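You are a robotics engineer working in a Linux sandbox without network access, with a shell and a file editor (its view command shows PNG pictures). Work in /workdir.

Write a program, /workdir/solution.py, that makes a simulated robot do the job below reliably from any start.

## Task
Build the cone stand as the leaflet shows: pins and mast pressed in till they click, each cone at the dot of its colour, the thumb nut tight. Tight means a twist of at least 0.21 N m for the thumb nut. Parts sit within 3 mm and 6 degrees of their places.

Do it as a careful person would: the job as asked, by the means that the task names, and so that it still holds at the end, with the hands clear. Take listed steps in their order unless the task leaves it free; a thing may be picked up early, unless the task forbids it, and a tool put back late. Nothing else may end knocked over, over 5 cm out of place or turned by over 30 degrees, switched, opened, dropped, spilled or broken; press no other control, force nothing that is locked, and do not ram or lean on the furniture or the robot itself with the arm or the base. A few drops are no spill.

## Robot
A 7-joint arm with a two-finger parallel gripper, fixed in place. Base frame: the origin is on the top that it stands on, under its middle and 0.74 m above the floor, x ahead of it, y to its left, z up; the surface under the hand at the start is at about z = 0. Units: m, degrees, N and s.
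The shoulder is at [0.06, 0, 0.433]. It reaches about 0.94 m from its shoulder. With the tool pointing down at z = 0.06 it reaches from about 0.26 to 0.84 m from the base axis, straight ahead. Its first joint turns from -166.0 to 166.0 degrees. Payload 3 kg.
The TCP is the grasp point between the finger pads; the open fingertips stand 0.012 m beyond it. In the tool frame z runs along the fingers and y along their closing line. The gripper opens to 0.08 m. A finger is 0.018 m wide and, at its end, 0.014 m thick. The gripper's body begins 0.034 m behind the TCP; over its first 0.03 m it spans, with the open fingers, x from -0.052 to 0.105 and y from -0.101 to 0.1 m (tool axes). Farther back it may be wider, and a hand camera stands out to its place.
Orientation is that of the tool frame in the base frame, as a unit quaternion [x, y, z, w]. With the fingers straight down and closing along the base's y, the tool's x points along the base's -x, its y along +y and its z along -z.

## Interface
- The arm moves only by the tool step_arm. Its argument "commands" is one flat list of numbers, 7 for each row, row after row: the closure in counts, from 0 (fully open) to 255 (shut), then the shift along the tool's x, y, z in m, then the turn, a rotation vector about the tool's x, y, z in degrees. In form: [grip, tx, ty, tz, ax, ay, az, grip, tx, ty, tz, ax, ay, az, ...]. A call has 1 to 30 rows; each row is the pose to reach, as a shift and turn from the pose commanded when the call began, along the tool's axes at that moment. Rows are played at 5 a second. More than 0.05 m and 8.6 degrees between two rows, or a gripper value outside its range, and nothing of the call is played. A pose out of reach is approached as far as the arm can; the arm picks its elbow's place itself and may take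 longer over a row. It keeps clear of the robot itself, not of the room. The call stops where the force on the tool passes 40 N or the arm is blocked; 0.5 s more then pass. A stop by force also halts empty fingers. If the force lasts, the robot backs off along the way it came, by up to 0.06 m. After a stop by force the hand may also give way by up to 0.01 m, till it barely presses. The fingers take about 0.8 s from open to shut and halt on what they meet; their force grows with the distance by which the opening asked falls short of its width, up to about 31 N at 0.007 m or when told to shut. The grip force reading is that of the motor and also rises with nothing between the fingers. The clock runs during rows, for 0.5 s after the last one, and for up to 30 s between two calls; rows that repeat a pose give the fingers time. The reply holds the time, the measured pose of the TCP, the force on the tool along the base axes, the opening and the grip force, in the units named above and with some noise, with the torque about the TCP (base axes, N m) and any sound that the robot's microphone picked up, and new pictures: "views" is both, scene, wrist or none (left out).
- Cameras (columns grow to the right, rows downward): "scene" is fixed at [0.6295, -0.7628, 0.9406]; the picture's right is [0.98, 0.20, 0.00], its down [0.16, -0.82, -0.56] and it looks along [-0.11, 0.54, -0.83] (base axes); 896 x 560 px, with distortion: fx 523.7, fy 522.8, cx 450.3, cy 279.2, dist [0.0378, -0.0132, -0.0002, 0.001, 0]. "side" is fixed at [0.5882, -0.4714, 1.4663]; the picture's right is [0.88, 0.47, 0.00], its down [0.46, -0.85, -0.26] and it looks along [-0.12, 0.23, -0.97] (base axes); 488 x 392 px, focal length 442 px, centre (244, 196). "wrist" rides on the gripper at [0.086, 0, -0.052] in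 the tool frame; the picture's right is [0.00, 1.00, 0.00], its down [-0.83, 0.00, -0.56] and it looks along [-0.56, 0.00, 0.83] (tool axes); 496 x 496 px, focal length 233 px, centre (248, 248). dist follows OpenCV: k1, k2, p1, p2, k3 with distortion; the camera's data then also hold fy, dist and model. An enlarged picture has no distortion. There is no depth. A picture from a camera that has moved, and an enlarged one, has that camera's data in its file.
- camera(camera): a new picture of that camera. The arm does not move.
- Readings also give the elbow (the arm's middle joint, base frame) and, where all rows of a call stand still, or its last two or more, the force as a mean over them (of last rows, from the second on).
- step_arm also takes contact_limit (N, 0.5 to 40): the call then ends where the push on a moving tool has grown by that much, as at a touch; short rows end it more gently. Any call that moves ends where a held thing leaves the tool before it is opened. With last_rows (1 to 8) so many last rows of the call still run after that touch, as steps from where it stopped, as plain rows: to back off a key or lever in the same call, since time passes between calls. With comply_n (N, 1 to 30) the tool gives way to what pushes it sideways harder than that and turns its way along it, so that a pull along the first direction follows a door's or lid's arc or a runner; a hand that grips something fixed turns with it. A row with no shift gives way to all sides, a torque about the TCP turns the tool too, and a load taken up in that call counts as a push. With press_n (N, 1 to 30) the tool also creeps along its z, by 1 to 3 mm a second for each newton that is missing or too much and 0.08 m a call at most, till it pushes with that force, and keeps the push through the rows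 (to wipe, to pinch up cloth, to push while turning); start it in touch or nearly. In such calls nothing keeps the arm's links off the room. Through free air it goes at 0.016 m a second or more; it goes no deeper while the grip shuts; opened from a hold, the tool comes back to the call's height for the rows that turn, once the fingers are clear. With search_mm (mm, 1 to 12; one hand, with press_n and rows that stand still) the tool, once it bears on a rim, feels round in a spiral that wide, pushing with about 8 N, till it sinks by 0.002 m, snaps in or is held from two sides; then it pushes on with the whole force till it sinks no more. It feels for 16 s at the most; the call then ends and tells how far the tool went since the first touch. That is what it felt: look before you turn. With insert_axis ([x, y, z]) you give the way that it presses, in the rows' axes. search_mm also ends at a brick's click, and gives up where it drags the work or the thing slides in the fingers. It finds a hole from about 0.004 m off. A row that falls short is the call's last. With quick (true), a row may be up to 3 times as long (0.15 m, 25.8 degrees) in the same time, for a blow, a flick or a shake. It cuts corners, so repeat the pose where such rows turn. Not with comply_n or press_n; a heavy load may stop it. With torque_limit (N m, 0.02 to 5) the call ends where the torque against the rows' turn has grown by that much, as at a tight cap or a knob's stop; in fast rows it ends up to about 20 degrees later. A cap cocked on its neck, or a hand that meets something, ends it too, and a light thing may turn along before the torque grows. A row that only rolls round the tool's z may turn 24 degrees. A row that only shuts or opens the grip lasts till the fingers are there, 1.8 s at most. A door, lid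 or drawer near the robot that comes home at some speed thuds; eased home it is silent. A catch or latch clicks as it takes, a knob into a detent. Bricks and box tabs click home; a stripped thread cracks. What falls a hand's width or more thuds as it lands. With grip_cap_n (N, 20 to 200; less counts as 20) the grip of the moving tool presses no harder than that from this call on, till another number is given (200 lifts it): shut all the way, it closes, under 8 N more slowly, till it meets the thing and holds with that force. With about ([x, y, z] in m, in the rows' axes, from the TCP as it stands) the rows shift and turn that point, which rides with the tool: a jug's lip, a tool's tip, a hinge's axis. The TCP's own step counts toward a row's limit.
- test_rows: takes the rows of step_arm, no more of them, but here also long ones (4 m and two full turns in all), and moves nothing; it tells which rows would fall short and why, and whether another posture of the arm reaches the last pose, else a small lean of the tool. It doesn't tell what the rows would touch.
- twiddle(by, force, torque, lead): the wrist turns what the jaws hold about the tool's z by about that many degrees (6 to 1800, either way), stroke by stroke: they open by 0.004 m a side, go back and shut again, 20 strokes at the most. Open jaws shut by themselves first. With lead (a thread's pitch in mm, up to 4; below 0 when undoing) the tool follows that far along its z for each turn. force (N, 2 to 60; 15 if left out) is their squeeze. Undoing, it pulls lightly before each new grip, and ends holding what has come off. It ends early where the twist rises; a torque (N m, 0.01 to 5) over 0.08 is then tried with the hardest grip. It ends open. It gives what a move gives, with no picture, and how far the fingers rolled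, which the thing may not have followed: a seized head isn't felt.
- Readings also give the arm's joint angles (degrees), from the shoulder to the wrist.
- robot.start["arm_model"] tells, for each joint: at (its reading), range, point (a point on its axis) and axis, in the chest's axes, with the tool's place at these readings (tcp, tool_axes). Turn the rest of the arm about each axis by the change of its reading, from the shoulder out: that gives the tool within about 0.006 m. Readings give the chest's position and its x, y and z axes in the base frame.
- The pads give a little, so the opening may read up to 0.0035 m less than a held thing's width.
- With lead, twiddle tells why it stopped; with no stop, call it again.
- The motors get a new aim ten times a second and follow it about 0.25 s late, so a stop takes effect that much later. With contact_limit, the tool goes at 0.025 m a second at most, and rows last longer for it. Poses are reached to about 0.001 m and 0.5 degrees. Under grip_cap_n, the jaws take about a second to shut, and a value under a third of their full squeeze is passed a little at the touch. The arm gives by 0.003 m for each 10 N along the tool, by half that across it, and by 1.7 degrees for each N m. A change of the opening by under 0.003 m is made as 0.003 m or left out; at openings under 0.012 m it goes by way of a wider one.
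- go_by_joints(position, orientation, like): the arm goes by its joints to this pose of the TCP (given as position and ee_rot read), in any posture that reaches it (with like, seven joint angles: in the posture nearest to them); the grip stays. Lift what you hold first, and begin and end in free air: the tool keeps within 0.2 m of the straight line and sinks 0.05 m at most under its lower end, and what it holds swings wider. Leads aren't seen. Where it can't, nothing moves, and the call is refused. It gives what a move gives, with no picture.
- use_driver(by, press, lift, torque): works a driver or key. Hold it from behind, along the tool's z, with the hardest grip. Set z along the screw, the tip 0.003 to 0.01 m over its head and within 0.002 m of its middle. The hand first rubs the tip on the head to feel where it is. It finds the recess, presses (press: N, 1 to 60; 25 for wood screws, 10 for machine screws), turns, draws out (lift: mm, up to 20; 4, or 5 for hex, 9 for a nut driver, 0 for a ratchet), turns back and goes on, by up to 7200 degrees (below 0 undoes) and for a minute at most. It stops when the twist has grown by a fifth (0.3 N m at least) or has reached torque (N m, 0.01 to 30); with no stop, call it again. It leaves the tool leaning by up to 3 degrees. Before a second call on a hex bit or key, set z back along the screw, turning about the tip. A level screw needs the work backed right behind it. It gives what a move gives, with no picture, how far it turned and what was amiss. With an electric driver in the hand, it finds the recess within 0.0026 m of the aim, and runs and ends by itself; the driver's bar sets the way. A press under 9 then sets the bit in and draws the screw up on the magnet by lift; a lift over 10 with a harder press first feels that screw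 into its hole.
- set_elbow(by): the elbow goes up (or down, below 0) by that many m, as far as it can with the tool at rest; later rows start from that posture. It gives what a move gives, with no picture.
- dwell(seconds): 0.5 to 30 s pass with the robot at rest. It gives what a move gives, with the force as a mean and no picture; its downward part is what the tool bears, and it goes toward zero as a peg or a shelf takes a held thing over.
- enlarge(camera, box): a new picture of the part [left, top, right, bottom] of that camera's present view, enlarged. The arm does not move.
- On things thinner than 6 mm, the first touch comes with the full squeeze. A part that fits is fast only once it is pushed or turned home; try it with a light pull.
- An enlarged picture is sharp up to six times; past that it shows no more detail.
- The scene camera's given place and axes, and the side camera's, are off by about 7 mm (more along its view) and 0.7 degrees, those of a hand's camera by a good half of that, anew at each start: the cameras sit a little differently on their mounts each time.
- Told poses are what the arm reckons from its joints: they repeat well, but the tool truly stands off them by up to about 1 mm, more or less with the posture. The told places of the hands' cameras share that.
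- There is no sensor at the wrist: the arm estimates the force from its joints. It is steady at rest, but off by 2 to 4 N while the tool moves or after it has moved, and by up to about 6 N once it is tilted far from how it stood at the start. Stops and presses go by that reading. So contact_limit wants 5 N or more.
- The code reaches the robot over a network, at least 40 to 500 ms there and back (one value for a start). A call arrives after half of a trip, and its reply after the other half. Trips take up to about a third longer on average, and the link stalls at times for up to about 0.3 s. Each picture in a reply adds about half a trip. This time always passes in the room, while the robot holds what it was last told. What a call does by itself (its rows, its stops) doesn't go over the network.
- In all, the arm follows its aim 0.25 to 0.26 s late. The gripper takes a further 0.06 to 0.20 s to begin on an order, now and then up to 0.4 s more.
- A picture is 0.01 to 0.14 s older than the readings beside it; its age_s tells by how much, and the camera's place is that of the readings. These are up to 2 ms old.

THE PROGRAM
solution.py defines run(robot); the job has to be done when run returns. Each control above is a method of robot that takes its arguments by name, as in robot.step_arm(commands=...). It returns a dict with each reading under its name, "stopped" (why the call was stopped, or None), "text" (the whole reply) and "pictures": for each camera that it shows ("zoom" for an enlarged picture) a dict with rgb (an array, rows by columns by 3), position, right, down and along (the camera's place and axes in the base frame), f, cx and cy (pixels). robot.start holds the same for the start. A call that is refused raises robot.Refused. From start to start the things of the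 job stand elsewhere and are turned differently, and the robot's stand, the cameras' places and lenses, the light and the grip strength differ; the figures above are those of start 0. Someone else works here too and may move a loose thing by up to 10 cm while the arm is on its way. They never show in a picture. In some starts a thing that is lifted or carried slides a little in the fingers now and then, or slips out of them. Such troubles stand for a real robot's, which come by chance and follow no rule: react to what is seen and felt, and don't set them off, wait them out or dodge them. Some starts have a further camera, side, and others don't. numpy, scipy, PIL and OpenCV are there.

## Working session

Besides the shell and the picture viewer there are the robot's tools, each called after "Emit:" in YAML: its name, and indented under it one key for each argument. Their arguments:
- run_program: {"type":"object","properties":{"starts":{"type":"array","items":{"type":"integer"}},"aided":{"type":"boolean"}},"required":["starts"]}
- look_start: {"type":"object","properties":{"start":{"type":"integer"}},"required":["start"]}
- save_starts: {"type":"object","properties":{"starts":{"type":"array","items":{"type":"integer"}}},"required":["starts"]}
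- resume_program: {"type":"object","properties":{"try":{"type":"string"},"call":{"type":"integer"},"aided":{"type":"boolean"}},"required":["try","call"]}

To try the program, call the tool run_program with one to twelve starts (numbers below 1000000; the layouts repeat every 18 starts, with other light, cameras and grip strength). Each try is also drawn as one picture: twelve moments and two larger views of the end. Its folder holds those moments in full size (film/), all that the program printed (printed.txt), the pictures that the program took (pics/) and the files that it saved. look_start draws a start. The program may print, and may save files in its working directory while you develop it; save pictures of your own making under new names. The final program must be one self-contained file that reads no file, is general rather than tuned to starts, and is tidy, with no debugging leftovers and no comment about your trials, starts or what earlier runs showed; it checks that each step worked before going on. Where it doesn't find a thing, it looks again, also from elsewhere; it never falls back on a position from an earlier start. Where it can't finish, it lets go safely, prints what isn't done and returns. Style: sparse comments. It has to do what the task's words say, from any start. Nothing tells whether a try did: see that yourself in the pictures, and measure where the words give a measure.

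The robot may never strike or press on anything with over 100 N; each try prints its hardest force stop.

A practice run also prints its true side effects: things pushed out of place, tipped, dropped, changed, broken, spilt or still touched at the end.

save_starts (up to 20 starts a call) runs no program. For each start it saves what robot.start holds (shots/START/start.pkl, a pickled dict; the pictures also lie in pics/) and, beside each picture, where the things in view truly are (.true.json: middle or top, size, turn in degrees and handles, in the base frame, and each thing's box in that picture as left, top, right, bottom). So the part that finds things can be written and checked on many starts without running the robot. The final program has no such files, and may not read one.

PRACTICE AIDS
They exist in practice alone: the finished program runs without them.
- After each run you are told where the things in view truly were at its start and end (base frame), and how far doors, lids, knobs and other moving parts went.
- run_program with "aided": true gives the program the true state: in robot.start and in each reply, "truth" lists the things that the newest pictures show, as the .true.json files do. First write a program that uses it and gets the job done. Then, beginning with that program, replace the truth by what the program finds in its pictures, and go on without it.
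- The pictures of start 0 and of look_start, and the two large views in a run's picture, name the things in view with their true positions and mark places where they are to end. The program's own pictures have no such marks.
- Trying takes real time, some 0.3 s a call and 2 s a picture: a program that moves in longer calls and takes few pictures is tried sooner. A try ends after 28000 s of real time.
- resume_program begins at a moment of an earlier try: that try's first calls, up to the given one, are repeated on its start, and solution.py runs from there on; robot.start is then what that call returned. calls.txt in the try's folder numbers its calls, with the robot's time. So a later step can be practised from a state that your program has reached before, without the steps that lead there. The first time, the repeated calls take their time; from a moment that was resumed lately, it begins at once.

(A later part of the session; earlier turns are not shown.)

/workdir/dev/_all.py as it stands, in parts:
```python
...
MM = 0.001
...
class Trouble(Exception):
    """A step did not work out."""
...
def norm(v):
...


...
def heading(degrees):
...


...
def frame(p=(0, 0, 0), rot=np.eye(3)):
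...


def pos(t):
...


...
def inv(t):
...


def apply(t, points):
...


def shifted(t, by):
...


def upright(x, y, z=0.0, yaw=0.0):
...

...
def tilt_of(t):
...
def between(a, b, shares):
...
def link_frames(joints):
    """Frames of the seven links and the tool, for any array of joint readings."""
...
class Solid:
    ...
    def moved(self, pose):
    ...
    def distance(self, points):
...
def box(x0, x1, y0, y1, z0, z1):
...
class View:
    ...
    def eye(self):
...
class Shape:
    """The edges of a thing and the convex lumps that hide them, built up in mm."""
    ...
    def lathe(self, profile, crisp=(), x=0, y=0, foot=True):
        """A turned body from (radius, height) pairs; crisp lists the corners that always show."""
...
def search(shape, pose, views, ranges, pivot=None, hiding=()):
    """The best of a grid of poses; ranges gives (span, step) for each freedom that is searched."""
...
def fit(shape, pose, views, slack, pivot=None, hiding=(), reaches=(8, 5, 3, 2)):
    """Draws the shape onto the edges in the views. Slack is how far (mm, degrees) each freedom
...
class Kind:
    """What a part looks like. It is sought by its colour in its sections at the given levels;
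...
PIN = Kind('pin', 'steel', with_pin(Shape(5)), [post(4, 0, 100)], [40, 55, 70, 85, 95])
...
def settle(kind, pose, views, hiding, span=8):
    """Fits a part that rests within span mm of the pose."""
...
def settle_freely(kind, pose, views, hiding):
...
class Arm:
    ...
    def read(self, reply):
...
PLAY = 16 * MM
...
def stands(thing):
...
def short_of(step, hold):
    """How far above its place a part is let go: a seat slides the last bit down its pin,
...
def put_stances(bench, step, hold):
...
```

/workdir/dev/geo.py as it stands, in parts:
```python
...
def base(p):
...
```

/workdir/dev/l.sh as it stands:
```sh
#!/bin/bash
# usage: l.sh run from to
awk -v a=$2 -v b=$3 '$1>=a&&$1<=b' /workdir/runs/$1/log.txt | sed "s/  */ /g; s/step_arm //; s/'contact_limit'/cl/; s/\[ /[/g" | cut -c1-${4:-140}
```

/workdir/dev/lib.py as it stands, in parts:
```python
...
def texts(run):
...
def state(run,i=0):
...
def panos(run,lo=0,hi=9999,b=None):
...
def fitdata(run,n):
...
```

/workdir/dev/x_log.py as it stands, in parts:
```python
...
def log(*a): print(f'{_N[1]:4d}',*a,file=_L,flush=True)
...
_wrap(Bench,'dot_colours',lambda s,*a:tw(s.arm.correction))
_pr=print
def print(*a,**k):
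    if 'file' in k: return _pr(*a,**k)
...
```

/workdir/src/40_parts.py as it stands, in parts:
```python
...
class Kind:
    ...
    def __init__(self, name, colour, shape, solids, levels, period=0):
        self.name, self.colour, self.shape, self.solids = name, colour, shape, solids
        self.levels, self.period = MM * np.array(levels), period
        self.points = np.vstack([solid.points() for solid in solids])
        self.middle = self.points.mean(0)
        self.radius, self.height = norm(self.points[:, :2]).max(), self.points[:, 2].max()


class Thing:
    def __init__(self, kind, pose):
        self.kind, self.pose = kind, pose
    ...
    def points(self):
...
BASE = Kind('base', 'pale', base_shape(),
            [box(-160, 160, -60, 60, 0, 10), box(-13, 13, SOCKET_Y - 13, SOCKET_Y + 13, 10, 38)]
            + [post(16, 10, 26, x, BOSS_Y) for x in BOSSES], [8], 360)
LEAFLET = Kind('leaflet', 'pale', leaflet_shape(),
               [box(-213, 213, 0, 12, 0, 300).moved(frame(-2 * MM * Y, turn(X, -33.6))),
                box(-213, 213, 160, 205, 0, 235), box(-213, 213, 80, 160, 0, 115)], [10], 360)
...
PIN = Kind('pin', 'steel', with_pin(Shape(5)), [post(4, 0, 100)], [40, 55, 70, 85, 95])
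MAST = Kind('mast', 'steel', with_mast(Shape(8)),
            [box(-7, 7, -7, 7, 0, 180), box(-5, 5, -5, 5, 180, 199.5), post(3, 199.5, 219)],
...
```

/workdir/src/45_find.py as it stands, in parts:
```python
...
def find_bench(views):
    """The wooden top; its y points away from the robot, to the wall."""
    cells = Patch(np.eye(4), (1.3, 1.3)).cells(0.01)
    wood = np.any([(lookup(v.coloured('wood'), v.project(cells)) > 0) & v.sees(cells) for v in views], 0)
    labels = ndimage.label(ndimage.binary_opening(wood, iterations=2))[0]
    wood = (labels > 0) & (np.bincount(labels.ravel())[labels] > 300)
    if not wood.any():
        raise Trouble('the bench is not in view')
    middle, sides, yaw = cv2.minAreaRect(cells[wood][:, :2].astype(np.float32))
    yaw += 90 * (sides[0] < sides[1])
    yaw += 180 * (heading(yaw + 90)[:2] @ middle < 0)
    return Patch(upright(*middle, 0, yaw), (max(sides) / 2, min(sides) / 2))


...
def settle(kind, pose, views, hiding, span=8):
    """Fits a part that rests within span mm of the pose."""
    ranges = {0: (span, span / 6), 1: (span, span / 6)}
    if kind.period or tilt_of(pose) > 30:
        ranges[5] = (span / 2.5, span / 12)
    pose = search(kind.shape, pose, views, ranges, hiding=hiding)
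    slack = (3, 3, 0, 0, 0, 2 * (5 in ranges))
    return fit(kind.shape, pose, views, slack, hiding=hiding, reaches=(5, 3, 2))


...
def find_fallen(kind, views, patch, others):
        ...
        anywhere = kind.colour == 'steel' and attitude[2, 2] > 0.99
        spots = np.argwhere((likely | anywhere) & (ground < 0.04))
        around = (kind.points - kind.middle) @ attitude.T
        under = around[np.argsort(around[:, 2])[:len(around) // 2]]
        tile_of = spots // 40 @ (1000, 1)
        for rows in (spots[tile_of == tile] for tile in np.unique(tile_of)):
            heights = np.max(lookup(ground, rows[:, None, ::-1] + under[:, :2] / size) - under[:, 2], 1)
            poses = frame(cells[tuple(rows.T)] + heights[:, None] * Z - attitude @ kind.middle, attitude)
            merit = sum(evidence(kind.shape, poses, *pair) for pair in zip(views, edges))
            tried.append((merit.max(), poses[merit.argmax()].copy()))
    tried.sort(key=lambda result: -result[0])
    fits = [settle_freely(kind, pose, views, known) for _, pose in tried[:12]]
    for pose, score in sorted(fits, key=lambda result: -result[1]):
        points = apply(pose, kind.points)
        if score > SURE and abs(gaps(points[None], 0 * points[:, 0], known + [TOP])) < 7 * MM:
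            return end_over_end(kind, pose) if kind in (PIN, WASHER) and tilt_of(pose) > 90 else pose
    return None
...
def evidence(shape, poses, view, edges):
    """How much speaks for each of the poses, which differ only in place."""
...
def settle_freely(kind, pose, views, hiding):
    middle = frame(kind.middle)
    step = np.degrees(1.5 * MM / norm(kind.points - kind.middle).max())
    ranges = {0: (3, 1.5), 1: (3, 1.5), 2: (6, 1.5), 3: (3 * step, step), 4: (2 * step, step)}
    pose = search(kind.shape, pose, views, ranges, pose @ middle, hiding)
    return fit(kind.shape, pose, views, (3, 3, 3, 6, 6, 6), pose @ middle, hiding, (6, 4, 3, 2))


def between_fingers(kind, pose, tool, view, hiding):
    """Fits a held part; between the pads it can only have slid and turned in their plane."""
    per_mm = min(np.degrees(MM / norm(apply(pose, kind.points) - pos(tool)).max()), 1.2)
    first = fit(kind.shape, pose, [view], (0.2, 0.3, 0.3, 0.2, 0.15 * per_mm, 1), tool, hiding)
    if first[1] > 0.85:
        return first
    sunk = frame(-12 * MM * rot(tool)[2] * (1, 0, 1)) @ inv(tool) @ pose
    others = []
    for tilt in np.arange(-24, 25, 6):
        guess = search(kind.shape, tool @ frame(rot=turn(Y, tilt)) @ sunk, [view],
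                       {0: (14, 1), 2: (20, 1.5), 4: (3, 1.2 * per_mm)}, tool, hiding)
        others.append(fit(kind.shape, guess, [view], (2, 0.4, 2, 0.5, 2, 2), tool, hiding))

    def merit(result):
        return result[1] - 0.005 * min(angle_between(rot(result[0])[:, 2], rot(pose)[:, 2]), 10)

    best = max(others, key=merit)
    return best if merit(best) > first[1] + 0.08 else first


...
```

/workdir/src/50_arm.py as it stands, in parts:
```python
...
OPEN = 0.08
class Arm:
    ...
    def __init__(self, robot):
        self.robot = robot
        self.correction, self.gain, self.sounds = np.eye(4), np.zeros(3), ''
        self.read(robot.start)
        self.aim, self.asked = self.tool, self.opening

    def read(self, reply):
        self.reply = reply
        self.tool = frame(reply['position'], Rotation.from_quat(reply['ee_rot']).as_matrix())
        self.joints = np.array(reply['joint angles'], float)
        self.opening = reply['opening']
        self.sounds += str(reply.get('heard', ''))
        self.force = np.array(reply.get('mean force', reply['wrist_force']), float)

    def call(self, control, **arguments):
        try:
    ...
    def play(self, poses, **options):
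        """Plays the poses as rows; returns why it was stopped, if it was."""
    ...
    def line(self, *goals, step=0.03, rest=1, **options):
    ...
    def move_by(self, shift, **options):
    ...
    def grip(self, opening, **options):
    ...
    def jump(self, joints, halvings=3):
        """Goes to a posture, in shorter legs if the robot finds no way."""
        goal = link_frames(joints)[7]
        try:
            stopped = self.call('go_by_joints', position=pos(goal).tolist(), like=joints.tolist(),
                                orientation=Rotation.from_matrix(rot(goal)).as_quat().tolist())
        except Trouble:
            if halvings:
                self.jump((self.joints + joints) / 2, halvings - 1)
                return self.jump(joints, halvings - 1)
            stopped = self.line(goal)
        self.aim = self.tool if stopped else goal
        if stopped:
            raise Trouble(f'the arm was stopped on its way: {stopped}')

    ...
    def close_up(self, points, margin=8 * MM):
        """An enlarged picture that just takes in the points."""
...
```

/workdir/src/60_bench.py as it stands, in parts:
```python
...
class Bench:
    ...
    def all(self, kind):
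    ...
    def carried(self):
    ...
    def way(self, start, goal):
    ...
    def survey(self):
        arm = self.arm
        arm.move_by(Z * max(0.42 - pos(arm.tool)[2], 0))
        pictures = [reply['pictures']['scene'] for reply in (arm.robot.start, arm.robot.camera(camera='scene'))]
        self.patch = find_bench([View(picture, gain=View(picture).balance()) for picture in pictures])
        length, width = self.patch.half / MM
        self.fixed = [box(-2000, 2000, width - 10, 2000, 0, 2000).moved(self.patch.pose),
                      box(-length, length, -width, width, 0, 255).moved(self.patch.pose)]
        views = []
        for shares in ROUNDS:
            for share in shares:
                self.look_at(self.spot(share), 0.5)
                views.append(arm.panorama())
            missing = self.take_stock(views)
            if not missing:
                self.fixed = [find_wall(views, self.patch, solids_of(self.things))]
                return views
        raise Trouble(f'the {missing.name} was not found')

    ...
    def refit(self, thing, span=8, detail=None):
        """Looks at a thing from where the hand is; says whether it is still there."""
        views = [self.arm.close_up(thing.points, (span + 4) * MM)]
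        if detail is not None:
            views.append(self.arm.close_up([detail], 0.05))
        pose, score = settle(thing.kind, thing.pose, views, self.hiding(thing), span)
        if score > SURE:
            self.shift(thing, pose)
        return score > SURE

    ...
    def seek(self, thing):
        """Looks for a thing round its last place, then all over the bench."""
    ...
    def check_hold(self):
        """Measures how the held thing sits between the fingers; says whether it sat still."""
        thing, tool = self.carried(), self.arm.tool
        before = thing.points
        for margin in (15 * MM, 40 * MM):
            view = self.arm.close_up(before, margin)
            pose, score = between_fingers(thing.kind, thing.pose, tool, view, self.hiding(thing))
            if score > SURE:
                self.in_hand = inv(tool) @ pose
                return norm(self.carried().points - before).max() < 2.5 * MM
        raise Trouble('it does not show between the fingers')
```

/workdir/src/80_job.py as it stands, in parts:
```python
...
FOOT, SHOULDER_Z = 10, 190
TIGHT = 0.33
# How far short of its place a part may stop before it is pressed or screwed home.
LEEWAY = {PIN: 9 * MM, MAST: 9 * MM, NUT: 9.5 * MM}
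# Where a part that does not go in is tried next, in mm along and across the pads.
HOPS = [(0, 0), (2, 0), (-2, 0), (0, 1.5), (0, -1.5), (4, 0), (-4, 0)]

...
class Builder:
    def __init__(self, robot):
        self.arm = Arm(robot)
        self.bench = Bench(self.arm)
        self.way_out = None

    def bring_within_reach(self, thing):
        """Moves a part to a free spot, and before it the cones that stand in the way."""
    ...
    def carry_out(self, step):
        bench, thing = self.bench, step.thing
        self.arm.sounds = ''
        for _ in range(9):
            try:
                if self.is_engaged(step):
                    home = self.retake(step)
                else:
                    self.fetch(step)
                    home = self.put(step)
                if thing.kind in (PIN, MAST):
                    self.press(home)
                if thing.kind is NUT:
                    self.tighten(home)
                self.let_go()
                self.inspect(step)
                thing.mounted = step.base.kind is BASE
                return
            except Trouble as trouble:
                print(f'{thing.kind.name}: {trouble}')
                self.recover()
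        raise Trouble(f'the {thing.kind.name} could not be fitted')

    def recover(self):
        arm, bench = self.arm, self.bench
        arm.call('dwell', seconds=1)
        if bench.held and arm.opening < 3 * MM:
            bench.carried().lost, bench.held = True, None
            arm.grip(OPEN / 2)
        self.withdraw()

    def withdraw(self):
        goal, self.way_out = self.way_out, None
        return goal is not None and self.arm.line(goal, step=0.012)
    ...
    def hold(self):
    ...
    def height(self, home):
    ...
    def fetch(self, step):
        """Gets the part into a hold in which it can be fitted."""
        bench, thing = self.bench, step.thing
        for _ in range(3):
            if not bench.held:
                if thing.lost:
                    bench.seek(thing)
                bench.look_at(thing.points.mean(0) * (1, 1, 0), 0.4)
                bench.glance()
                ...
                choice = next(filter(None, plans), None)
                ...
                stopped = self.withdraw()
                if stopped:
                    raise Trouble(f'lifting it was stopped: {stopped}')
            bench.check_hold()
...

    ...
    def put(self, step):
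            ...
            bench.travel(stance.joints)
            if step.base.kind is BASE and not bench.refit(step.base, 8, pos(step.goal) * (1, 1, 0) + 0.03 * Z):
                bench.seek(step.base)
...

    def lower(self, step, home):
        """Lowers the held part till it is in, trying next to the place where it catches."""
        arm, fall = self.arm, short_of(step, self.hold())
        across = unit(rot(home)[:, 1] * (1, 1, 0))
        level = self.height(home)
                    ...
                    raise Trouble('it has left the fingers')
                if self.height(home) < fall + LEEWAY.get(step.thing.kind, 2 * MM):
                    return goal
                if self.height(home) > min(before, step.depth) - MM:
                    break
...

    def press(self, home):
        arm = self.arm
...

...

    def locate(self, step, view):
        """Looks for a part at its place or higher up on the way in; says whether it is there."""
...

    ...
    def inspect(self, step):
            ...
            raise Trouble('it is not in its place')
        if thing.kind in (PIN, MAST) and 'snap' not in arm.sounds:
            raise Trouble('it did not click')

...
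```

View /workdir/v/a.png

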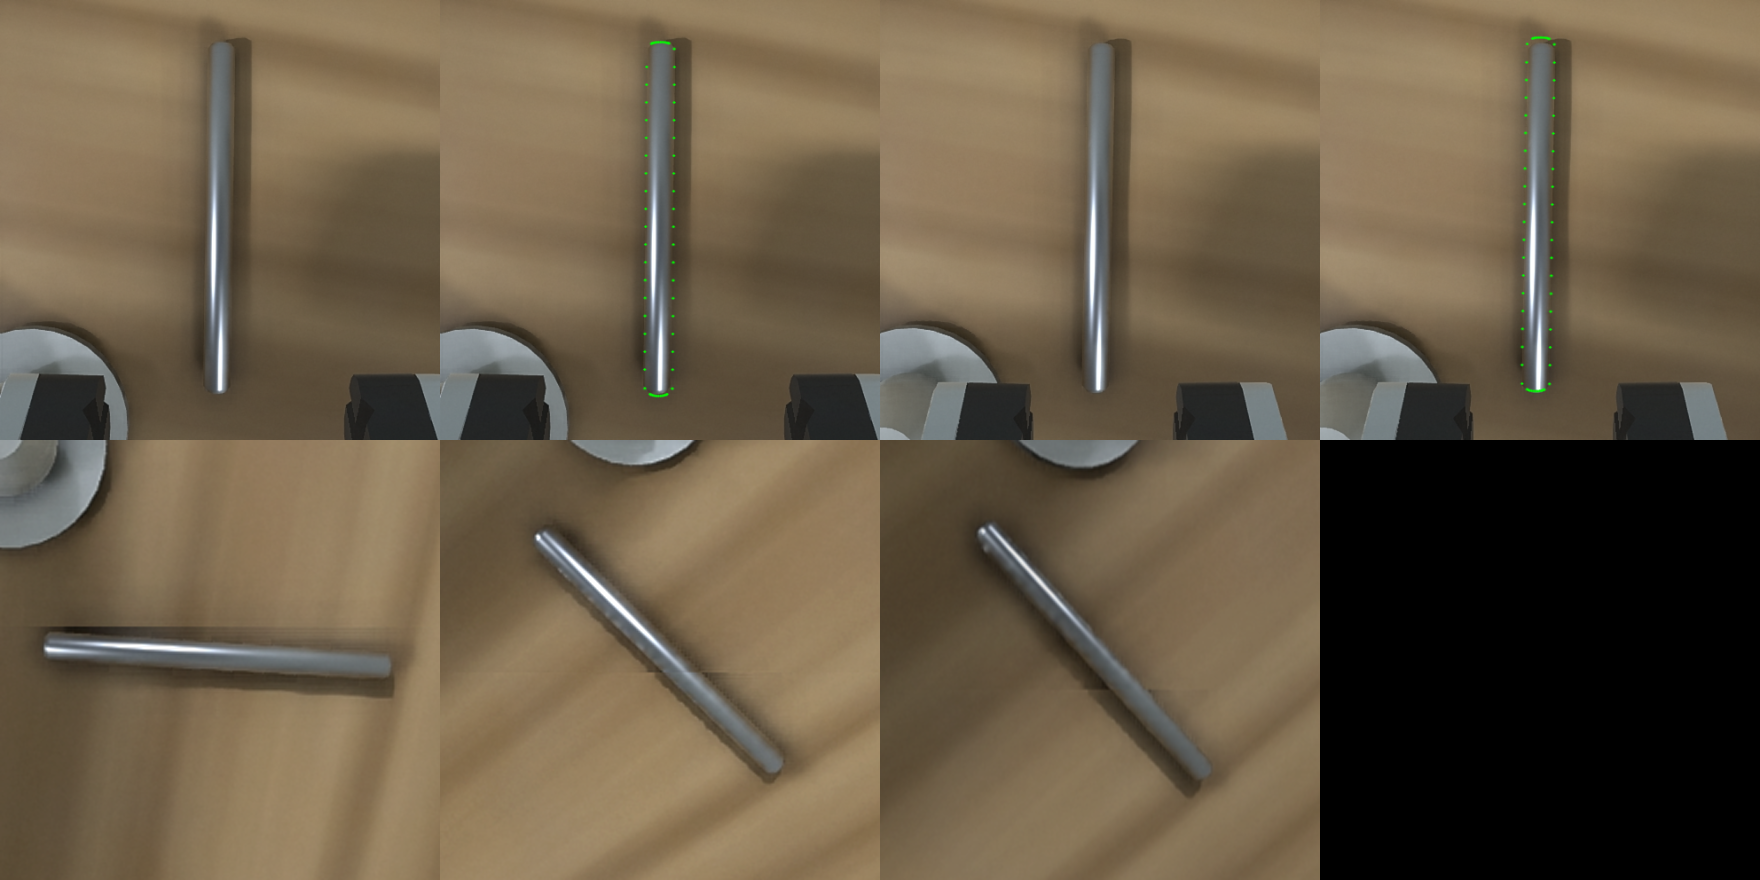

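```bash
cd /workdir && cat > /tmp/a.py <<'E'
exec(open('/workdir/dev/lib.py').read())
import copy
def small(v,k):
    w=copy.copy(v);w.rgb=cv2.resize(v.rgb,None,fx=1/k,fy=1/k,interpolation=cv2.INTER_AREA);k=v.rgb.shape[0]/w.rgb.shape[0];w.f=v.f/k;w.centre=(v.centre+.5)/k-.5;w.size=np.array(w.rgb.shape[1::-1]);w.hand=cv2.resize(np.uint8(v.hand),tuple(w.size))>0;return w
G=Kind('g','steel',Shape(5).lathe([(2.2,0),(3.1,1.5),(3.1,98.5),(2.2,100)]),PIN.solids,[4])
for n in range(10,18):
    v,k,g,p,h=fitdata('014_start57',n);o=''
    for K in (PIN,G):
      for s in (1,2,3):
        p,sc=settle(K,g,[small(v,s)],h,8);o+=f' {sc:.2f} {(apply(p,k.middle)[:2]*1000).round(1)}'
      o+=' |'
    print(n,o)
b=state('014_start57',127);V=panos('014_start57',127,157,b)
for K in (PIN,G): p,sc=settle_freely(K,g,V,h);print(sc,apply(p,k.middle),tilt_of(p))
E
python /tmp/a.py; for r in 23 44 47 38; do grep -h " fit " runs/014_start$r/log.txt | awk '{k=$4; n=$5; if($6 ~ /^[a-z]/){n=$6; s=$7} else s=$6; key=k" "n; if(!(key in m)||s<m[key])m[key]=s} END{for(k in m) printf "%s %s; ", k, m[k]; print ""}' | tr ';' '\n' | sed 's/^ //' | sort | tr '\n' ';'; echo; done
```

```text
10  0.30 [ 430.9 -319.8] 0.43 [ 431.  -321.2] 0.50 [ 430.9 -321. ] | 0.47 [ 431.1 -320.6] 0.68 [ 430.9 -319.7] 0.89 [ 430.8 -319.7] |
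11  0.28 [ 432.4 -319.3] 0.49 [ 432.6 -320.8] 0.44 [ 430.8 -320.9] | 0.44 [ 430.9 -319.7] 0.63 [ 430.8 -320. ] 0.76 [ 430.7 -319.8] |
12  0.25 [ 432.3 -319.5] 0.51 [ 432.8 -320.9] 0.43 [ 431.  -321.1] | 0.49 [ 432.3 -319.5] 0.61 [ 432.4 -319.6] 0.76 [ 430.9 -320. ] |
13  0.31 [ 432.2 -321.1] 0.45 [ 433.3 -320.8] 0.43 [ 430.7 -321.1] | 0.47 [ 431.  -320.5] 0.60 [ 433.  -319.8] 0.72 [ 430.7 -320.1] |
14  0.24 [ 432.9 -319. ] 0.29 [ 433.1 -319.7] 0.43 [ 431.  -320.9] | 0.46 [ 432.5 -319.5] 0.59 [ 433.  -319.7] 0.75 [ 430.9 -319.5] |
15  0.31 [ 433.  -319.1] 0.58 [ 430.5 -318.1] 0.51 [ 430.4 -318.4] | 0.49 [ 431.  -320.2] 0.66 [ 430.8 -319.8] 0.73 [ 430.6 -319.8] |
16  0.29 [ 431.9 -320.6] 0.43 [ 431.9 -319.1] 0.44 [ 430.8 -321. ] | 0.46 [ 431.  -320.3] 0.63 [ 430.7 -319.7] 0.79 [ 430.6 -319.7] |
17  0.51 [ 430.8 -319.1] 0.55 [ 431.3 -321.1] 0.54 [ 431.  -320.3] | 0.64 [ 431.  -319.6] 0.80 [ 431.  -319.6] 0.91 [ 430.9 -319.8] |
0.6089768329431726 [ 0.4307 -0.319   0.0038] 88.49018096858998
0.9006544336053547 [ 0.4309 -0.3199  0.0045] 88.87298343586895
;hand cone 0.78;hand guide 0.84;hand mast 0.88;hand nut 0.71;hand pin 0.65;hand seat 0.83;hand washer 0.76;home1 cone 0.83;home1 guide 0.80;home1 mast 0.88;home1 nut 0.81;home1 pin 0.78;home1 seat 0.86;home1 washer 0.84;refit base 0.71;refit cone 0.79;refit guide 0.85;refit mast 0.82;refit nut 0.67;refit pin 0.68;refit seat 0.88;refit washer 0.72;
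;hand cone 0.76;hand guide 0.79;hand mast 0.83;hand nut 0.88;hand pin 0.73;hand seat 0.87;hand washer 0.85;home1 cone 0.84;home1 guide 0.81;home1 mast 0.90;home1 nut 0.84;home1 pin 0.83;home1 seat 0.84;home1 washer 0.89;refit base 0.74;refit cone 0.70;refit guide 0.84;refit mast 0.82;refit nut 0.83;refit pin 0.76;refit seat 0.87;refit washer 0.90;
;hand cone 0.72;hand guide 0.76;hand mast 0.85;hand nut 0.87;hand pin 0.67;hand seat 0.77;hand washer 0.88;home1 cone 0.80;home1 guide 0.80;home1 mast 0.85;home1 nut 0.83;home1 pin 0.78;home1 seat 0.80;home1 washer 0.90;refit base 0.76;refit cone 0.74;refit guide 0.84;refit mast 0.76;refit nut 0.83;refit pin 0.74;refit seat 0.88;refit washer 0.09;
;hand cone 0.76;hand guide 0.79;hand mast 0.66;hand nut 0.84;hand pin 0.68;hand seat 0.77;hand washer 0.83;home1 cone 0.85;home1 guide 0.73;home1 mast 0.75;home1 nut 0.83;home1 pin 0.71;home1 seat 0.80;home1 washer 0.81;refit base 0.77;refit cone 0.77;refit guide 0.85;refit mast 0.73;refit nut 0.79;refit pin 0.73;refit seat 0.65;refit washer 0.83;
```

```bash
cd /workdir && dev/l.sh 014_start47 446 560 150
```

```text
 448 TAKE washer [447.34 354.49 0. ] lean 0 cost 2.7
 451 fit 85 refit washer 0.84 n98 [0.2 -0.5 0. 0. 0. 0. ]
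 453 fit 86 refit washer 0.09 n98 [-2.7 -3. 0. 0. 0. 0. ]
 453 PRINT washer: it is no longer where it was
 454 dwell {'seconds': 1} [447.3 353.6 46.6] F [0.34 0.6 -0.09] op 39.6 
 455 SEEK washer [447.52 353.96 0. ]
 486 TAKE washer [422.26 399.9 0.17] lean 4 cost 0.9
 490 fit 87 refit washer 0.64 n96 [-0.9 -0.4 0. -0. -0. -0. ]
 492 fit 88 refit washer 0.68 n98 [0.2 -0.6 0. -0. -0. -0. ]
 493 {cl: 12} [421. 399.3 13.9] F [0.3 -0.9 0.3] op 39.6 
 496 fit 89 hand washer 0.88 n82 [-0.6 -0.5 0.5 -0.4 2.8 0.3]
 501 fit 90 refit base 0.78 n148 [-0.2 0.5 0. 0. 0. -0. ]
 502 fit 91 hand washer 0.89 n79 [-0. 0.3 -0. -0.1 0. 0. ]
 505 {cl: 10} [454. 260.3 242.1] F [0.4 0.4 1.5] op 20.1 stopped in row 5: TOUCH 
 506 {cl: 10} [454.1 260.4 242.2] F [0.2 0.6 1.5] op 20.1 stopped in row 3: TOUCH 
 508 {cl: 10} [452.8 260.1 224.7] F [-0.6 0.5 6. ] op 20.1 
 511 fit 92 home1 washer 0.90 n83 [-0.1 0.5 1.3 0.7 -0.1 0. ]
 511 CARRY_OUT thumb nut sim 696 real 929 cpu 122 rss 297
 514 TAKE thumb nut [540.49 -31.27 0. ] lean 0 cost 0.6
 517 fit 93 refit thumb nut 0.83 n113 [-0. -0.8 0. 0. 0. 0. ]
 519 fit 94 refit thumb nut 0.87 n113 [-0.1 0. 0. 0. 0. 0. ]
 520 {cl: 12} [539.9 -31.6 16. ] F [0.7 0.8 0.4] op 43.2 
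 523 fit 95 hand thumb nut 0.90 n89 [-0. -0.1 0. 0. 0. -0. ]
 528 fit 96 refit base 0.88 n69 [0.3 -0.4 0. 0. 0. 0. ]
 529 fit 97 hand thumb nut 0.87 n89 [-0. -0.1 0. 0. 0. -0. ]
 532 {cl: 10} [453.6 260.1 244.2] F [-0.4 1.3 -0.3] op 26.1 stopped in row 4: TOUCH 
 534 {cl: 10} [452.6 260.7 243.8] F [0.5 -0.3 -0.1] op 26.1 stopped in row 4: TOUCH 
 535 {cl: 10} [452.5 260.7 243.6] F [0.1 -0.9 0.3] op 26.1 stopped in row 3: TOUCH 
 537 {cl: 10} [454. 259.6 244.2] F [0.4 1.1 0.1] op 26.1 stopped in row 4: TOUCH 
 539 {cl: 10} [452.4 259.6 239.9] F [1.7 2.7 0.1] op 26.1 stopped in row 6: TOUCH 
 540 twiddle {'by': 600, 'force': 15, 'torque': 0.33, 'lead': 1.0} [452.9 259.5 237.9] F [0.55 1.24 0.22] op 41.4 {'fingers rolled': 600.0, 'strokes':
 542 twiddle {'by': 600, 'force': 15, 'torque': 0.33, 'lead': 1.0} [452.7 259.5 235.9] F [1.49 -0.2 -0.53] op 42.3 {'fingers rolled': 600.0, 'strokes'
 545 {'torque_limit': 0.33} [452.5 259.4 235.8] F [2.1 2.3 -0.8] op 27.0 
 548 twiddle {'by': 600, 'force': 15, 'torque': 0.33, 'lead': 1.0} [452.5 259.4 234.9] F [0.82 -0.31 0.12] op 41.4 {'fingers rolled': 600.0, 'strokes'
 551 {'torque_limit': 0.33} [452.5 259.5 234.6] F [1. 1.1 0. ] op 27.0 
 554 twiddle {'by': 600, 'force': 15, 'torque': 0.33, 'lead': 1.0} [453. 259.5 232.6] F [-0.93 -0.14 -0.46] op 42.3 the twist at the wrist rose to the
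 557 fit 98 home1 thumb nut 0.83 n114 [-0.6 0. 0.2 -0.1 -0.2 -0. ]
 557 FINISH sim 919 real 1596 cpu 124 rss 297
```

```bash
cd /workdir && for r in 23 44 47 38; do echo $r; grep -h "home" runs/014_start$r/log.txt | sed 's/  */ /g; s/\[ /[/' | awk '{printf "%s%s ", substr($5,1,2), substr($0,index($0,"["))} END{print ""}' | sed -E 's/\[([^ ]+ [^ ]+ [^ ]+)[^]]*\]/[\1]/g'; grep -c REFUSED runs/014_start$r/log.txt; grep -h "twiddle\|torque_limit" runs/014_start$r/log.txt | sed "s/  */ /g; s/{'by.*1.0}//" | cut -c1-200; done; grep -h "leant\|rubbed\|touch" runs/014_start{23,44,47,38,57}/log.txt | cut -c1-200 | head
```

```text
23
pi[0.1 0.2 0.3] pi[0.2 0. 0.9] pi[0.1 0.2 0.5] pi[-0.1 -0.1 0.9] se[-0.4 0.5 -0.] se[0.1 0.1 -0.1] se[-0. -0. -0.1] se[-0.4 -0.2 -0.2] ye[0.3 0. 0.4] gr[0.6 0.1 0.5] re[0. 0.3 0.7] bl[-0. -0. 0.5] ma[-0.4 -0.2 0.6] th[0.1 -0. -1.3] wa[-0.7 -0.2 1.8] th[0.1 -0. -0.] 
0
 497 twiddle  [ 570.7 -127.6 238.2] F [-0.94 1.56 2.62] op 42.2 {'fingers rolled': 600.0, 'strokes': 5}
 499 twiddle  [ 570.2 -127.8 236.6] F [-1.36 0.2 2.29] op 42.2 {'fingers rolled': 600.0, 'strokes': 5}
 501 twiddle  [ 570.2 -127.5 234.7] F [-2.09 0.94 2. ] op 41.4 {'fingers rolled': 600.0, 'strokes': 5}
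 504 step_arm {'torque_limit': 0.33} [ 570.1 -127.8 234.8] F [-1. 2.4 2.3] op 27.1 
 507 twiddle  [ 570.5 -128.1 233.7] F [-0.98 2.78 3.07] op 42.2 the twist at the wrist rose to the torque asked for {'fingers rolled': 354.0, 'strokes': 5}
44
pi[0.3 0.1 0.5] pi[0. 0.2 0.5] pi[-1. -1.4 1.9] pi[0.2 -0. 0.4] pi[-0. 0.1 0.7] se[-0.6 -0.3 -0.2] se[0.4 0.2 -0.] se[0.1 0.1 -0.2] se[0.1 0.3 0.1] ye[0.5 1.1 0.7] gr[-0.1 0.2 0.5] re[0.3 0.4 0.4] bl[0.7 0. 0.6] ma[-0. 0. 0.5] th[-0.4 -0.1 -0.6] wa[-0.1 0. 0.6] th[-0.3 0.2 -0.2] 
1
 507 twiddle  [536.8 365. 238.7] F [ 0.61 0.18 -0.03] op 41.4 {'fingers rolled': 600.0, 'strokes': 5}
 509 twiddle  [535.6 365.2 236.4] F [ 0.02 0.8 -0.07] op 42.5 {'fingers rolled': 600.0, 'strokes': 5}
 511 twiddle  [535.3 365. 234.9] F [ 0.06 -0.13 0.2 ] op 42.5 {'fingers rolled': 600.0, 'strokes': 5}
 514 step_arm {'torque_limit': 0.33} [536. 364.7 235. ] F [-2.2 3.4 0. ] op 25.9 
 517 twiddle  [536.3 365.3 233. ] F [-0.28 0.75 -0.24] op 43.2 the twist at the wrist rose to the torque asked for {'fingers rolled': 344.0, 'strokes': 6}
47
pi[0.3 0.1 0.2] pi[0.2 -0. 0.1] pi[0.3 0.1 0.1] pi[0.3 0.1 0.6] se[0.6 0.2 -0.6] se[0.4 0.7 -0.3] se[-0.2 -0.6 -0.2] se[0.3 0.2 -0.2] ye[0.7 0.5 -0.2] gr[1.5 0.5 0.1] re[0.2 0.2 0.1] bl[0.7 0.4 -0.1] ma[-0.1 -0.1 1.] th[-0.1 0.2 -1.4] wa[-0.1 0.5 1.3] th[-0.6 0. 0.2] 
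0
 540 twiddle  [452.9 259.5 237.9] F [0.55 1.24 0.22] op 41.4 {'fingers rolled': 600.0, 'strokes': 5}
 542 twiddle  [452.7 259.5 235.9] F [ 1.49 -0.2 -0.53] op 42.3 {'fingers rolled': 600.0, 'strokes': 5}
 545 step_arm {'torque_limit': 0.33} [452.5 259.4 235.8] F [ 2.1 2.3 -0.8] op 27.0 
 548 twiddle  [452.5 259.4 234.9] F [ 0.82 -0.31 0.12] op 41.4 {'fingers rolled': 600.0, 'strokes': 5}
 551 step_arm {'torque_limit': 0.33} [452.5 259.5 234.6] F [1. 1.1 0. ] op 27.0 
 554 twiddle  [453. 259.5 232.6] F [-0.93 -0.14 -0.46] op 42.3 the twist at the wrist rose to the torque asked for {'fingers rolled': 326.0, 'strokes': 5}
38
pi[0. 0. -0.] pi[0.1 -0.3 -0.7] pi[0.4 -0. 0.5] pi[0.2 0. -0.5] se[0.2 0.1 0.2] se[0. 0. -0.1] se[0.1 -0.1 -0.3] se[-0.3 0. -0.1] ye[0.4 -0.1 0.2] gr[0.3 0.3 -0.1] re[-0.4 -0.1 -0.2] bl[-0.2 0.2 1.] ma[0. 0.2 0.9] th[0.4 0.2 -1.5] wa[0.9 -0. 0.7] th[-0. -0.2 0.8] 
0
 508 twiddle  [450.4 491.8 238.1] F [-2.62 -0.33 -1.29] op 42.1 {'stops so far': '1, the hardest at 50 N', 'fingers rolled': 600.0, 'strokes': 5}
 510 twiddle  [450.7 492.8 235.9] F [-0.77 -0.36 -0.11] op 42.3 {'stops so far': '1, the hardest at 50 N', 'fingers rolled': 600.0, 'strokes': 5}
 513 step_arm {'torque_limit': 0.33} [450.4 492.8 235.6] F [-0.8 -0.8 0.3] op 26.0 {'stops so far': '1, the hardest at 50 N'}
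 516 twiddle  [450.4 492.2 234.7] F [-1.54 -1.87 0.41] op 42.3 {'stops so far': '1, the hardest at 50 N', 'fingers rolled': 600.0, 'strokes': 5}
 519 step_arm {'torque_limit': 0.33} [450.6 492.4 234.4] F [-0.3 -0.8 -0.5] op 26.9 stopped in row 4: the torque grew by the amount asked {'stops so far': '1, the hardest at 50 N'}
```

```bash
cd /workdir && cat > /tmp/a.py <<'E'
exec(open('/workdir/dev/lib.py').read())
for r,a,b in (('014_start38',505,522),('014_start44',505,519)):
    T=texts(r)
    for i in range(a,b):
        t=T[i]
        if 'position' in t: print(i,t['args'].split(' ',1)[1][:32],(t['position']*1000).round(1),'tq',t.get('wrist_torque'),'q7',t['joint angles'][6],'op',t['opening'],t['grip_force'],'tilt %.1f'%(180-tilt_of(frame(rot=Rotation.from_quat(t['ee_rot']).as_matrix()))),t['clock'])
E
python /tmp/a.py; grep -A22 "^#519 " runs/014_start38/texts.txt | cut -c1-200; ls runs/014_start38 | head -20
```

```text
505 step_arm {} [450.2 492.3 249. ] tq [-0.04 -0.31  0.22] q7 -75.2 op 0.0269 39.2 tilt 0.3 851.5
506 step_arm {} [450.1 492.3 249.1] tq [-0.04 -0.31  0.22] q7 -75.2 op 0.0269 38.8 tilt 0.3 852.9
507 step_arm {'contact_limit': 10} [450.5 492.4 240. ] tq [-0.02 -0.21  0.18] q7 -75.1 op 0.0269 39.0 tilt 0.2 855.0
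508 twiddle {'by': 600, 'force': 15, [450.4 491.8 238.1] tq [-0.29 -0.17 -0.02] q7 -14.5 op 0.0421 0.1 tilt 0.7 895.7
509 step_arm {} [450.2 492.2 237.7] tq [-0.28  0.05  0.03] q7 -70.1 op 0.0421 0.0 tilt 0.3 898.5
510 twiddle {'by': 600, 'force': 15, [450.7 492.8 235.9] tq [ 0.02 -0.19  0.14] q7 -14.1 op 0.0423 0.0 tilt 0.5 940.0
511 step_arm {} [450.  492.4 235.6] tq [-0.34  0.11  0.01] q7 -69.8 op 0.0423 0.1 tilt 0.4 942.9
512 step_arm {} [450.1 492.7 235.7] tq [-0.43  0.2   0.01] q7 -69.7 op 0.026 39.0 tilt 0.4 944.4
513 step_arm {'torque_limit': 0.33} [450.4 492.8 235.6] tq [ 0.02 -0.21 -0.05] q7 -51.2 op 0.026 38.8 tilt 0.3 947.6
514 step_arm {} [450.4 492.8 235.5] tq [ 0.03 -0.21 -0.05] q7 -51.1 op 0.043 0.0 tilt 0.3 949.0
515 step_arm {} [450.1 492.1 235.8] tq [-0.2   0.    0.19] q7 -69.5 op 0.043 0.0 tilt 0.3 950.7
516 twiddle {'by': 600, 'force': 15, [450.4 492.2 234.7] tq [ 0.   -0.13 -0.08] q7 -14.1 op 0.0423 0.0 tilt 0.7 992.3
517 step_arm {} [450.3 492.2 234.4] tq [ 0.19 -0.04 -0.13] q7 -70.5 op 0.0423 0.0 tilt 0.1 995.0
518 step_arm {} [450.5 492.3 234.4] tq [ 0.22 -0.14 -0.14] q7 -70.4 op 0.0269 39.1 tilt 0.1 996.6
519 step_arm {'torque_limit': 0.33} [450.6 492.4 234.4] tq [ 0.07 -0.08  0.1 ] q7 -66.2 op 0.0269 39.1 tilt 0.1 998.1
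520 step_arm {} [450.6 492.4 234.4] tq [ 0.08 -0.06  0.1 ] q7 -66.2 op 0.043 0.0 tilt 0.2 999.5
521 step_arm {} [450.5 492.5 234.4] tq [-0.17 -0.04  0.13] q7 -70.1 op 0.043 0.1 tilt 0.3 1000.7
505 step_arm {} [537.  364.8 249. ] tq [ 0.01  0.14 -0.09] q7 -21.6 op 0.0259 43.8 tilt 0.4 725.0
506 step_arm {'contact_limit': 10} [536.  364.6 240.2] tq [ 0.15 -0.01 -0.11] q7 -21.5 op 0.0259 43.9 tilt 0.3 726.6
507 twiddle {'by': 600, 'force': 15, [536.8 365.  238.7] tq [-0.12  0.22 -0.13] q7 32.9 op 0.0414 0.1 tilt 0.6 768.4
508 step_arm {} [536.5 363.9 238.3] tq [-0.12  0.04 -0.04] q7 -22.6 op 0.0414 0.0 tilt 0.5 771.0
509 twiddle {'by': 600, 'force': 15, [535.6 365.2 236.4] tq [-0.18  0.07 -0.11] q7 33.6 op 0.0425 0.1 tilt 0.7 814.0
510 step_arm {} [537.  363.9 236.6] tq [ 0.1   0.03 -0.07] q7 -22.5 op 0.0425 0.0 tilt 0.1 816.6
511 twiddle {'by': 600, 'force': 15, [535.3 365.  234.9] tq [-0.04  0.13 -0.03] q7 33.0 op 0.0425 0.0 tilt 0.4 859.2
512 step_arm {} [536.5 364.3 235.2] tq [ 0.01 -0.01 -0.07] q7 -22.7 op 0.0425 0.0 tilt 0.1 861.8
513 step_arm {} [536.1 364.7 235.1] tq [ 0.1   0.1  -0.03] q7 -22.3 op 0.0259 43.8 tilt 0.6 863.2
514 step_arm {'torque_limit': 0.33} [536.  364.7 235. ] tq [-0.16  0.15 -0.04] q7 -3.6 op 0.0259 44.2 tilt 0.5 865.4
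515 step_arm {} [536.7 364.  234.9] tq [-0.15  0.17 -0.07] q7 -3.7 op 0.0421 0.0 tilt 0.5 866.6
516 step_arm {} [536.7 364.1 234.8] tq [ 0.01 -0.01  0.  ] q7 -21.7 op 0.0421 0.0 tilt 0.7 868.0
517 twiddle {'by': 600, 'force': 15, [536.3 365.3 233. ] tq [-0.05  0.15 -0.08] q7 -9.0 op 0.0432 0.1 tilt 0.3 913.4
518 step_arm {} [536.5 364.1 234.3] tq [0.02 0.16 0.  ] q7 -24.3 op 0.0432 0.0 tilt 0.3 914.8
#519 step_arm {'torque_limit': 0.33}
clock: 998.1
position: [0.4506, 0.4924, 0.2344]
ee_rot: [0.883, -0.47, 0.0, -0.001]
wrist_force: [-0.3, -0.8, -0.5]
wrist_torque: [0.07, -0.08, 0.1]
opening: 0.0269
grip_force: 39.1
joint angles: [38.6, 29.0, 13.7, 109.7, -9.7, 42.2, -66.2]
elbow: [0.222, 0.1549, 0.6701]
joints allow a turn about the tool's z of: [220.0, -170.0]
chest position: [-0.0001, 0.0001, 0.4329]
chest axes: [[1.0, 0.0, 0.0], [0.0, 1.0, 0.0], [0.0, 0.0, 1.0]]
stops so far: 1, the hardest at 50 N
stopped in row 4: the torque grew by the amount asked; the commanded pose is now the measured one
#520 step_arm {}
clock: 999.5
position: [0.4506, 0.4924, 0.2344]
ee_rot: [0.883, -0.47, -0.001, -0.001]
wrist_force: [-0.4, -1.2, -0.5]
mean force: [-0.4, -1.04, -0.51]
wrist_torque: [0.08, -0.06, 0.1]
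opening: 0.043
calls.txt
film
film.png
fits
log.txt
pics
printed.txt
solution.py
texts.txt
```

```bash
cd /workdir
python - <<'E'
import sys;sys.path.insert(0,'dev');from ed import *
# wall side
sub('src/45_find.py','"""The wooden top; its y points away from the robot, to the wall."""','"""The wooden top; its y points away from the robot."""')
sub('src/60_bench.py','''        self.fixed = [box(-2000, 2000, width - 10, 2000, 0, 2000).moved(self.patch.pose),
                      box(-length, length, -width, width, 0, 255).moved(self.patch.pose)]
''','''        # Till the leaflet shows where the back is, any far edge may have the wall behind it.
        sides = [self.patch.pose @ upright(0, 0, 0, yaw) for yaw in (0, 180)]
        walls = [box(-2000, 2000, width - 10, 2000, 0, 2000).moved(side) for side in sides]
        self.fixed = [wall for wall in walls if wall.distance(Z) > 0.29]
        self.fixed.append(box(-length, length, -width, width, 0, 255).moved(self.patch.pose))
''')
sub('src/60_bench.py','''            if not missing:
''','''            if not missing:
                leaflet, = self.all(LEAFLET)
                self.patch.pose = max(sides, key=lambda side: pos(inv(side) @ leaflet.pose)[1])
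''')
# lying pin
sub('src/40_parts.py','''        self.middle = self.points.mean(0)
        self.radius, self.height = norm(self.points[:, :2]).max(), self.points[:, 2].max()
''','''        self.middle = self.points.mean(0)
        self.radius, self.height = norm(self.points[:, :2]).max(), self.points[:, 2].max()

    def looks(self, pose):
        return LYING_PIN if self is PIN and 60 < tilt_of(pose) < 120 else self.shape
''')
sub('src/40_parts.py','''MAST = Kind(''','''# The flanks of a lying pin mirror the bench, so it looks thinner.
LYING_PIN = Shape(5).lathe([(2.2, 0), (3.1, 1.5), (3.1, 98.5), (2.2, 100)])
MAST = Kind(''')
sub('src/45_find.py','''    pose = search(kind.shape, pose, views, ranges, hiding=hiding)
    slack = (3, 3, 0, 0, 0, 2 * (5 in ranges))
    return fit(kind.shape, pose, views, slack,''','''    pose = search(kind.looks(pose), pose, views, ranges, hiding=hiding)
    slack = (3, 3, 0, 0, 0, 2 * (5 in ranges))
    return fit(kind.looks(pose), pose, views, slack,''')
sub('src/45_find.py','evidence(kind.shape, poses, *pair)','evidence(kind.looks(attitude), poses, *pair)')
sub('src/45_find.py','''    pose = search(kind.shape, pose, views, ranges, pose @ middle, hiding)
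    return fit(kind.shape, pose,''','''    pose = search(kind.looks(pose), pose, views, ranges, pose @ middle, hiding)
    return fit(kind.looks(pose), pose,''')
sub('src/45_find.py','''    first = fit(kind.shape, pose, [view], (0.2''','''    shape = kind.looks(pose)
    first = fit(shape, pose, [view], (0.2''')
sub('src/45_find.py','guess = search(kind.shape, tool @','guess = search(shape, tool @')
sub('src/45_find.py','others.append(fit(kind.shape, guess,','others.append(fit(shape, guess,')
sub('src/60_bench.py','''        views = [self.arm.close_up(thing.points, (span + 4) * MM)]
''','''        views = [self.arm.close_up(thing.points, (span + 4) * MM if stands(thing) else 0.12)]
''')
sub('src/60_bench.py','for margin in (15 * MM, 40 * MM):','for margin in (0.015, 0.04, 0.12):')
# blocked
sub('src/50_arm.py','''        goal = link_frames(joints)[7]
        try:''','''        goal, before = link_frames(joints)[7], self.joints
        try:''')
sub('src/50_arm.py','''        if stopped:
            raise Trouble(f'the arm was stopped on its way''','''        if stopped and 'blocked' in stopped:
            self.knocks += 1
            back = before - self.joints
            self.line(link_frames(self.joints + back * 8 / max(abs(back).max(), 8))[7])
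        if stopped:
            raise Trouble(f'the arm was stopped on its way''')
sub('src/50_arm.py','''        self.correction, self.gain, self.sounds = np.eye(4), np.zeros(3), \'\'
''','''        self.correction, self.gain = np.eye(4), np.zeros(3)
        self.sounds, self.knocks = '', 0
''')
sub('src/50_arm.py','''reply['wrist_force']), float)
''','''reply['wrist_force']), float)
        self.torque = np.array(reply['wrist_torque'], float)
''')
sub('src/80_job.py','''            arm.grip(OPEN / 2)
        self.withdraw()
''','''            arm.grip(OPEN / 2)
        self.withdraw()
        if arm.knocks > 2:
            raise Trouble('the arm keeps meeting something that was not seen')
''')
sub('src/80_job.py','HOPS = [(0, 0), (2, 0), (-2, 0), (0, 1.5), (0, -1.5), (4, 0), (-4, 0)]','''HOPS = [(0, 0), (1.6, 0), (-1.6, 0), (0.8, 1.3), (-0.8, -1.3), (0.8, -1.3), (-0.8, 1.3),
        (3.4, 0), (-3.4, 0)]''')
between('src/80_job.py','''            if step.base.kind is BASE and not bench.refit(''','''    def lower(self''','''            if self.is_as_known(step):
                hover = shifted(step.goal @ spin @ inv(bench.in_hand), (step.depth + 4 * MM) * Z)
                self.way_out = shifted(hover, 0.036 * Z)
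                if not arm.line(hover, step=0.01, rest=2) and self.is_as_known(step):
                    lag = pos((arm.aim - arm.tool) @ bench.in_hand) * (1, 1, 0)
                    home = step.goal @ spin @ inv(bench.in_hand)
                    return self.lower(step, shifted(home, 0.7 * lag * (0.7 < norm(lag) / MM < 4)))
                self.withdraw()
        raise Trouble('it does not stay still')

    def is_as_known(self, step):
        """Looks at the base and at the held part; says whether neither has moved much."""
        spot = pos(step.goal) * (1, 1, 0) + 0.03 * Z
        if step.base.kind is not BASE or self.bench.refit(step.base, 8, spot):
            return self.bench.check_hold()
        self.withdraw()
        self.bench.seek(step.base)
        return False

''')
sub('src/80_job.py','''                if self.height(home) < fall + LEEWAY.get(step.thing.kind, 2 * MM):
                    return goal
''','''                if self.height(home) < fall + LEEWAY.get(kind, 2 * MM) or self.has_clicked(kind):
                    return goal
''')
sub('src/80_job.py','''        arm, fall = self.arm, short_of(step, self.hold())
''','''        arm, kind, fall = self.arm, step.thing.kind, short_of(step, self.hold())
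''')
between('src/80_job.py','    def press(self, home):','    def locate(self','''    def has_clicked(self, kind):
        return kind in (PIN, MAST) and 'snap' in self.arm.sounds

    def press(self, kind, home):
        arm = self.arm
        self.presses += 1
        for _ in range(20):
            if (arm.force[2] > (16 if self.has_clicked(kind) else 31) or self.height(home) < -4 * MM
                    or arm.move_by(-1.5 * MM * Z, step=MM)):
                break
        arm.line(shifted(home, self.height(home) * Z))

    def tighten(self, home):
        arm, opening = self.arm, self.arm.opening + PLAY
        self.bench.carried()
        self.bench.held = None
        for _ in range(8):
            arm.call('twiddle', by=600, force=15, torque=TIGHT, lead=1.0)
            arm.aim, arm.asked = arm.tool, opening
            arm.line(shifted(home, max(self.height(home), 0) * Z))
            if self.height(home) < 3 * MM and all(self.twist_borne() > TIGHT for _ in range(2)):
                return
        raise Trouble('it does not get tight')

    def twist_borne(self):
        """Twists the nut and lets go. The torque reading wanders while the arm moves, so only
        its drop on letting go counts."""
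        arm, rest, opening = self.arm, self.arm.aim, self.arm.asked
        arm.grip(0)
        before = arm.torque[2]
        for roll in np.arange(1, 14) * 0.7:
            arm.play([rest @ upright(0, 0, 0, roll)])
            if arm.torque[2] - before > 1.6 * TIGHT:
                break
        held = arm.torque[2]
        arm.grip(opening)
        borne = held - arm.torque[2]
        arm.line(rest)
        return borne

''')
sub('src/80_job.py','self.press(home)','self.press(thing.kind, home)')
sub('src/80_job.py','TIGHT = 0.33','TIGHT = 0.28')
sub('src/80_job.py','''        self.arm.sounds = \'\'
''','''        self.arm.sounds, self.presses = '', 0
''')
sub('src/80_job.py','''        self.way_out = None

    def bring''','''        self.way_out, self.presses = None, 0

    def bring''')
sub('src/80_job.py','''        if thing.kind in (PIN, MAST) and 'snap' not in arm.sounds:
''','''        if self.presses in (1, 2) and not self.has_clicked(thing.kind):
''')
sub('dev/x_log.py','''_pr=print
''','''_tb=Builder.twist_borne
def _twist(s):
    n=_N[1];r=_tb(s);log('TWIST',f'{r:.2f} steps {_N[1]-n-3}');return r
Builder.twist_borne=_twist
_pr=print
''')
E
cat > dev/x_inject.py <<'E'

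_S=int(os.getcwd().split('start')[-1])
_PLAN={0:(0,1,5),1:(8,12,14),2:(2,9,13,15),3:(3,10,12),4:(1,6,11),5:(12,15,4)}[_S//18%6]
_CUR=[None,-1];_RNG=np.random.default_rng(_S);_DONE=set()
_co=Builder.carry_out
def _carry(s,st):
    if st.base.kind is BASE: _CUR[1]+=1
    return _co(s,st)
Builder.carry_out=_carry
_put=Builder.put
def _put2(s,st):
    arm,bench=s.arm,s.bench
    if _CUR[1] in _PLAN and _CUR[1] not in _DONE and st.base.kind is BASE:
        _DONE.add(_CUR[1]);stance=put_stances(bench,st,s.hold())[0];W=[arm.joints]+(bench.way(arm.joints,stance.joints) or [arm.joints])
        u=_RNG.uniform(0,.7)*(len(W)-1);i=int(u)
        for q in W[1:i+1]+[W[i]+(u-i)*(W[i+1]-W[i])]: arm.jump(q)
        log('INJECT drop',st.thing.kind.name,pos(arm.tool)/MM)
        arm.asked=OPEN;arm.move_by(.01*heading(_RNG.uniform(0,360)),step=.003);arm.grip(0)
        raise Trouble('test drop')
    return _put(s,st)
Builder.put=_put2
E
dev/build.sh dev/x_log.py
```

```text
2017 solution.py
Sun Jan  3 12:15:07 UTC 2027
```

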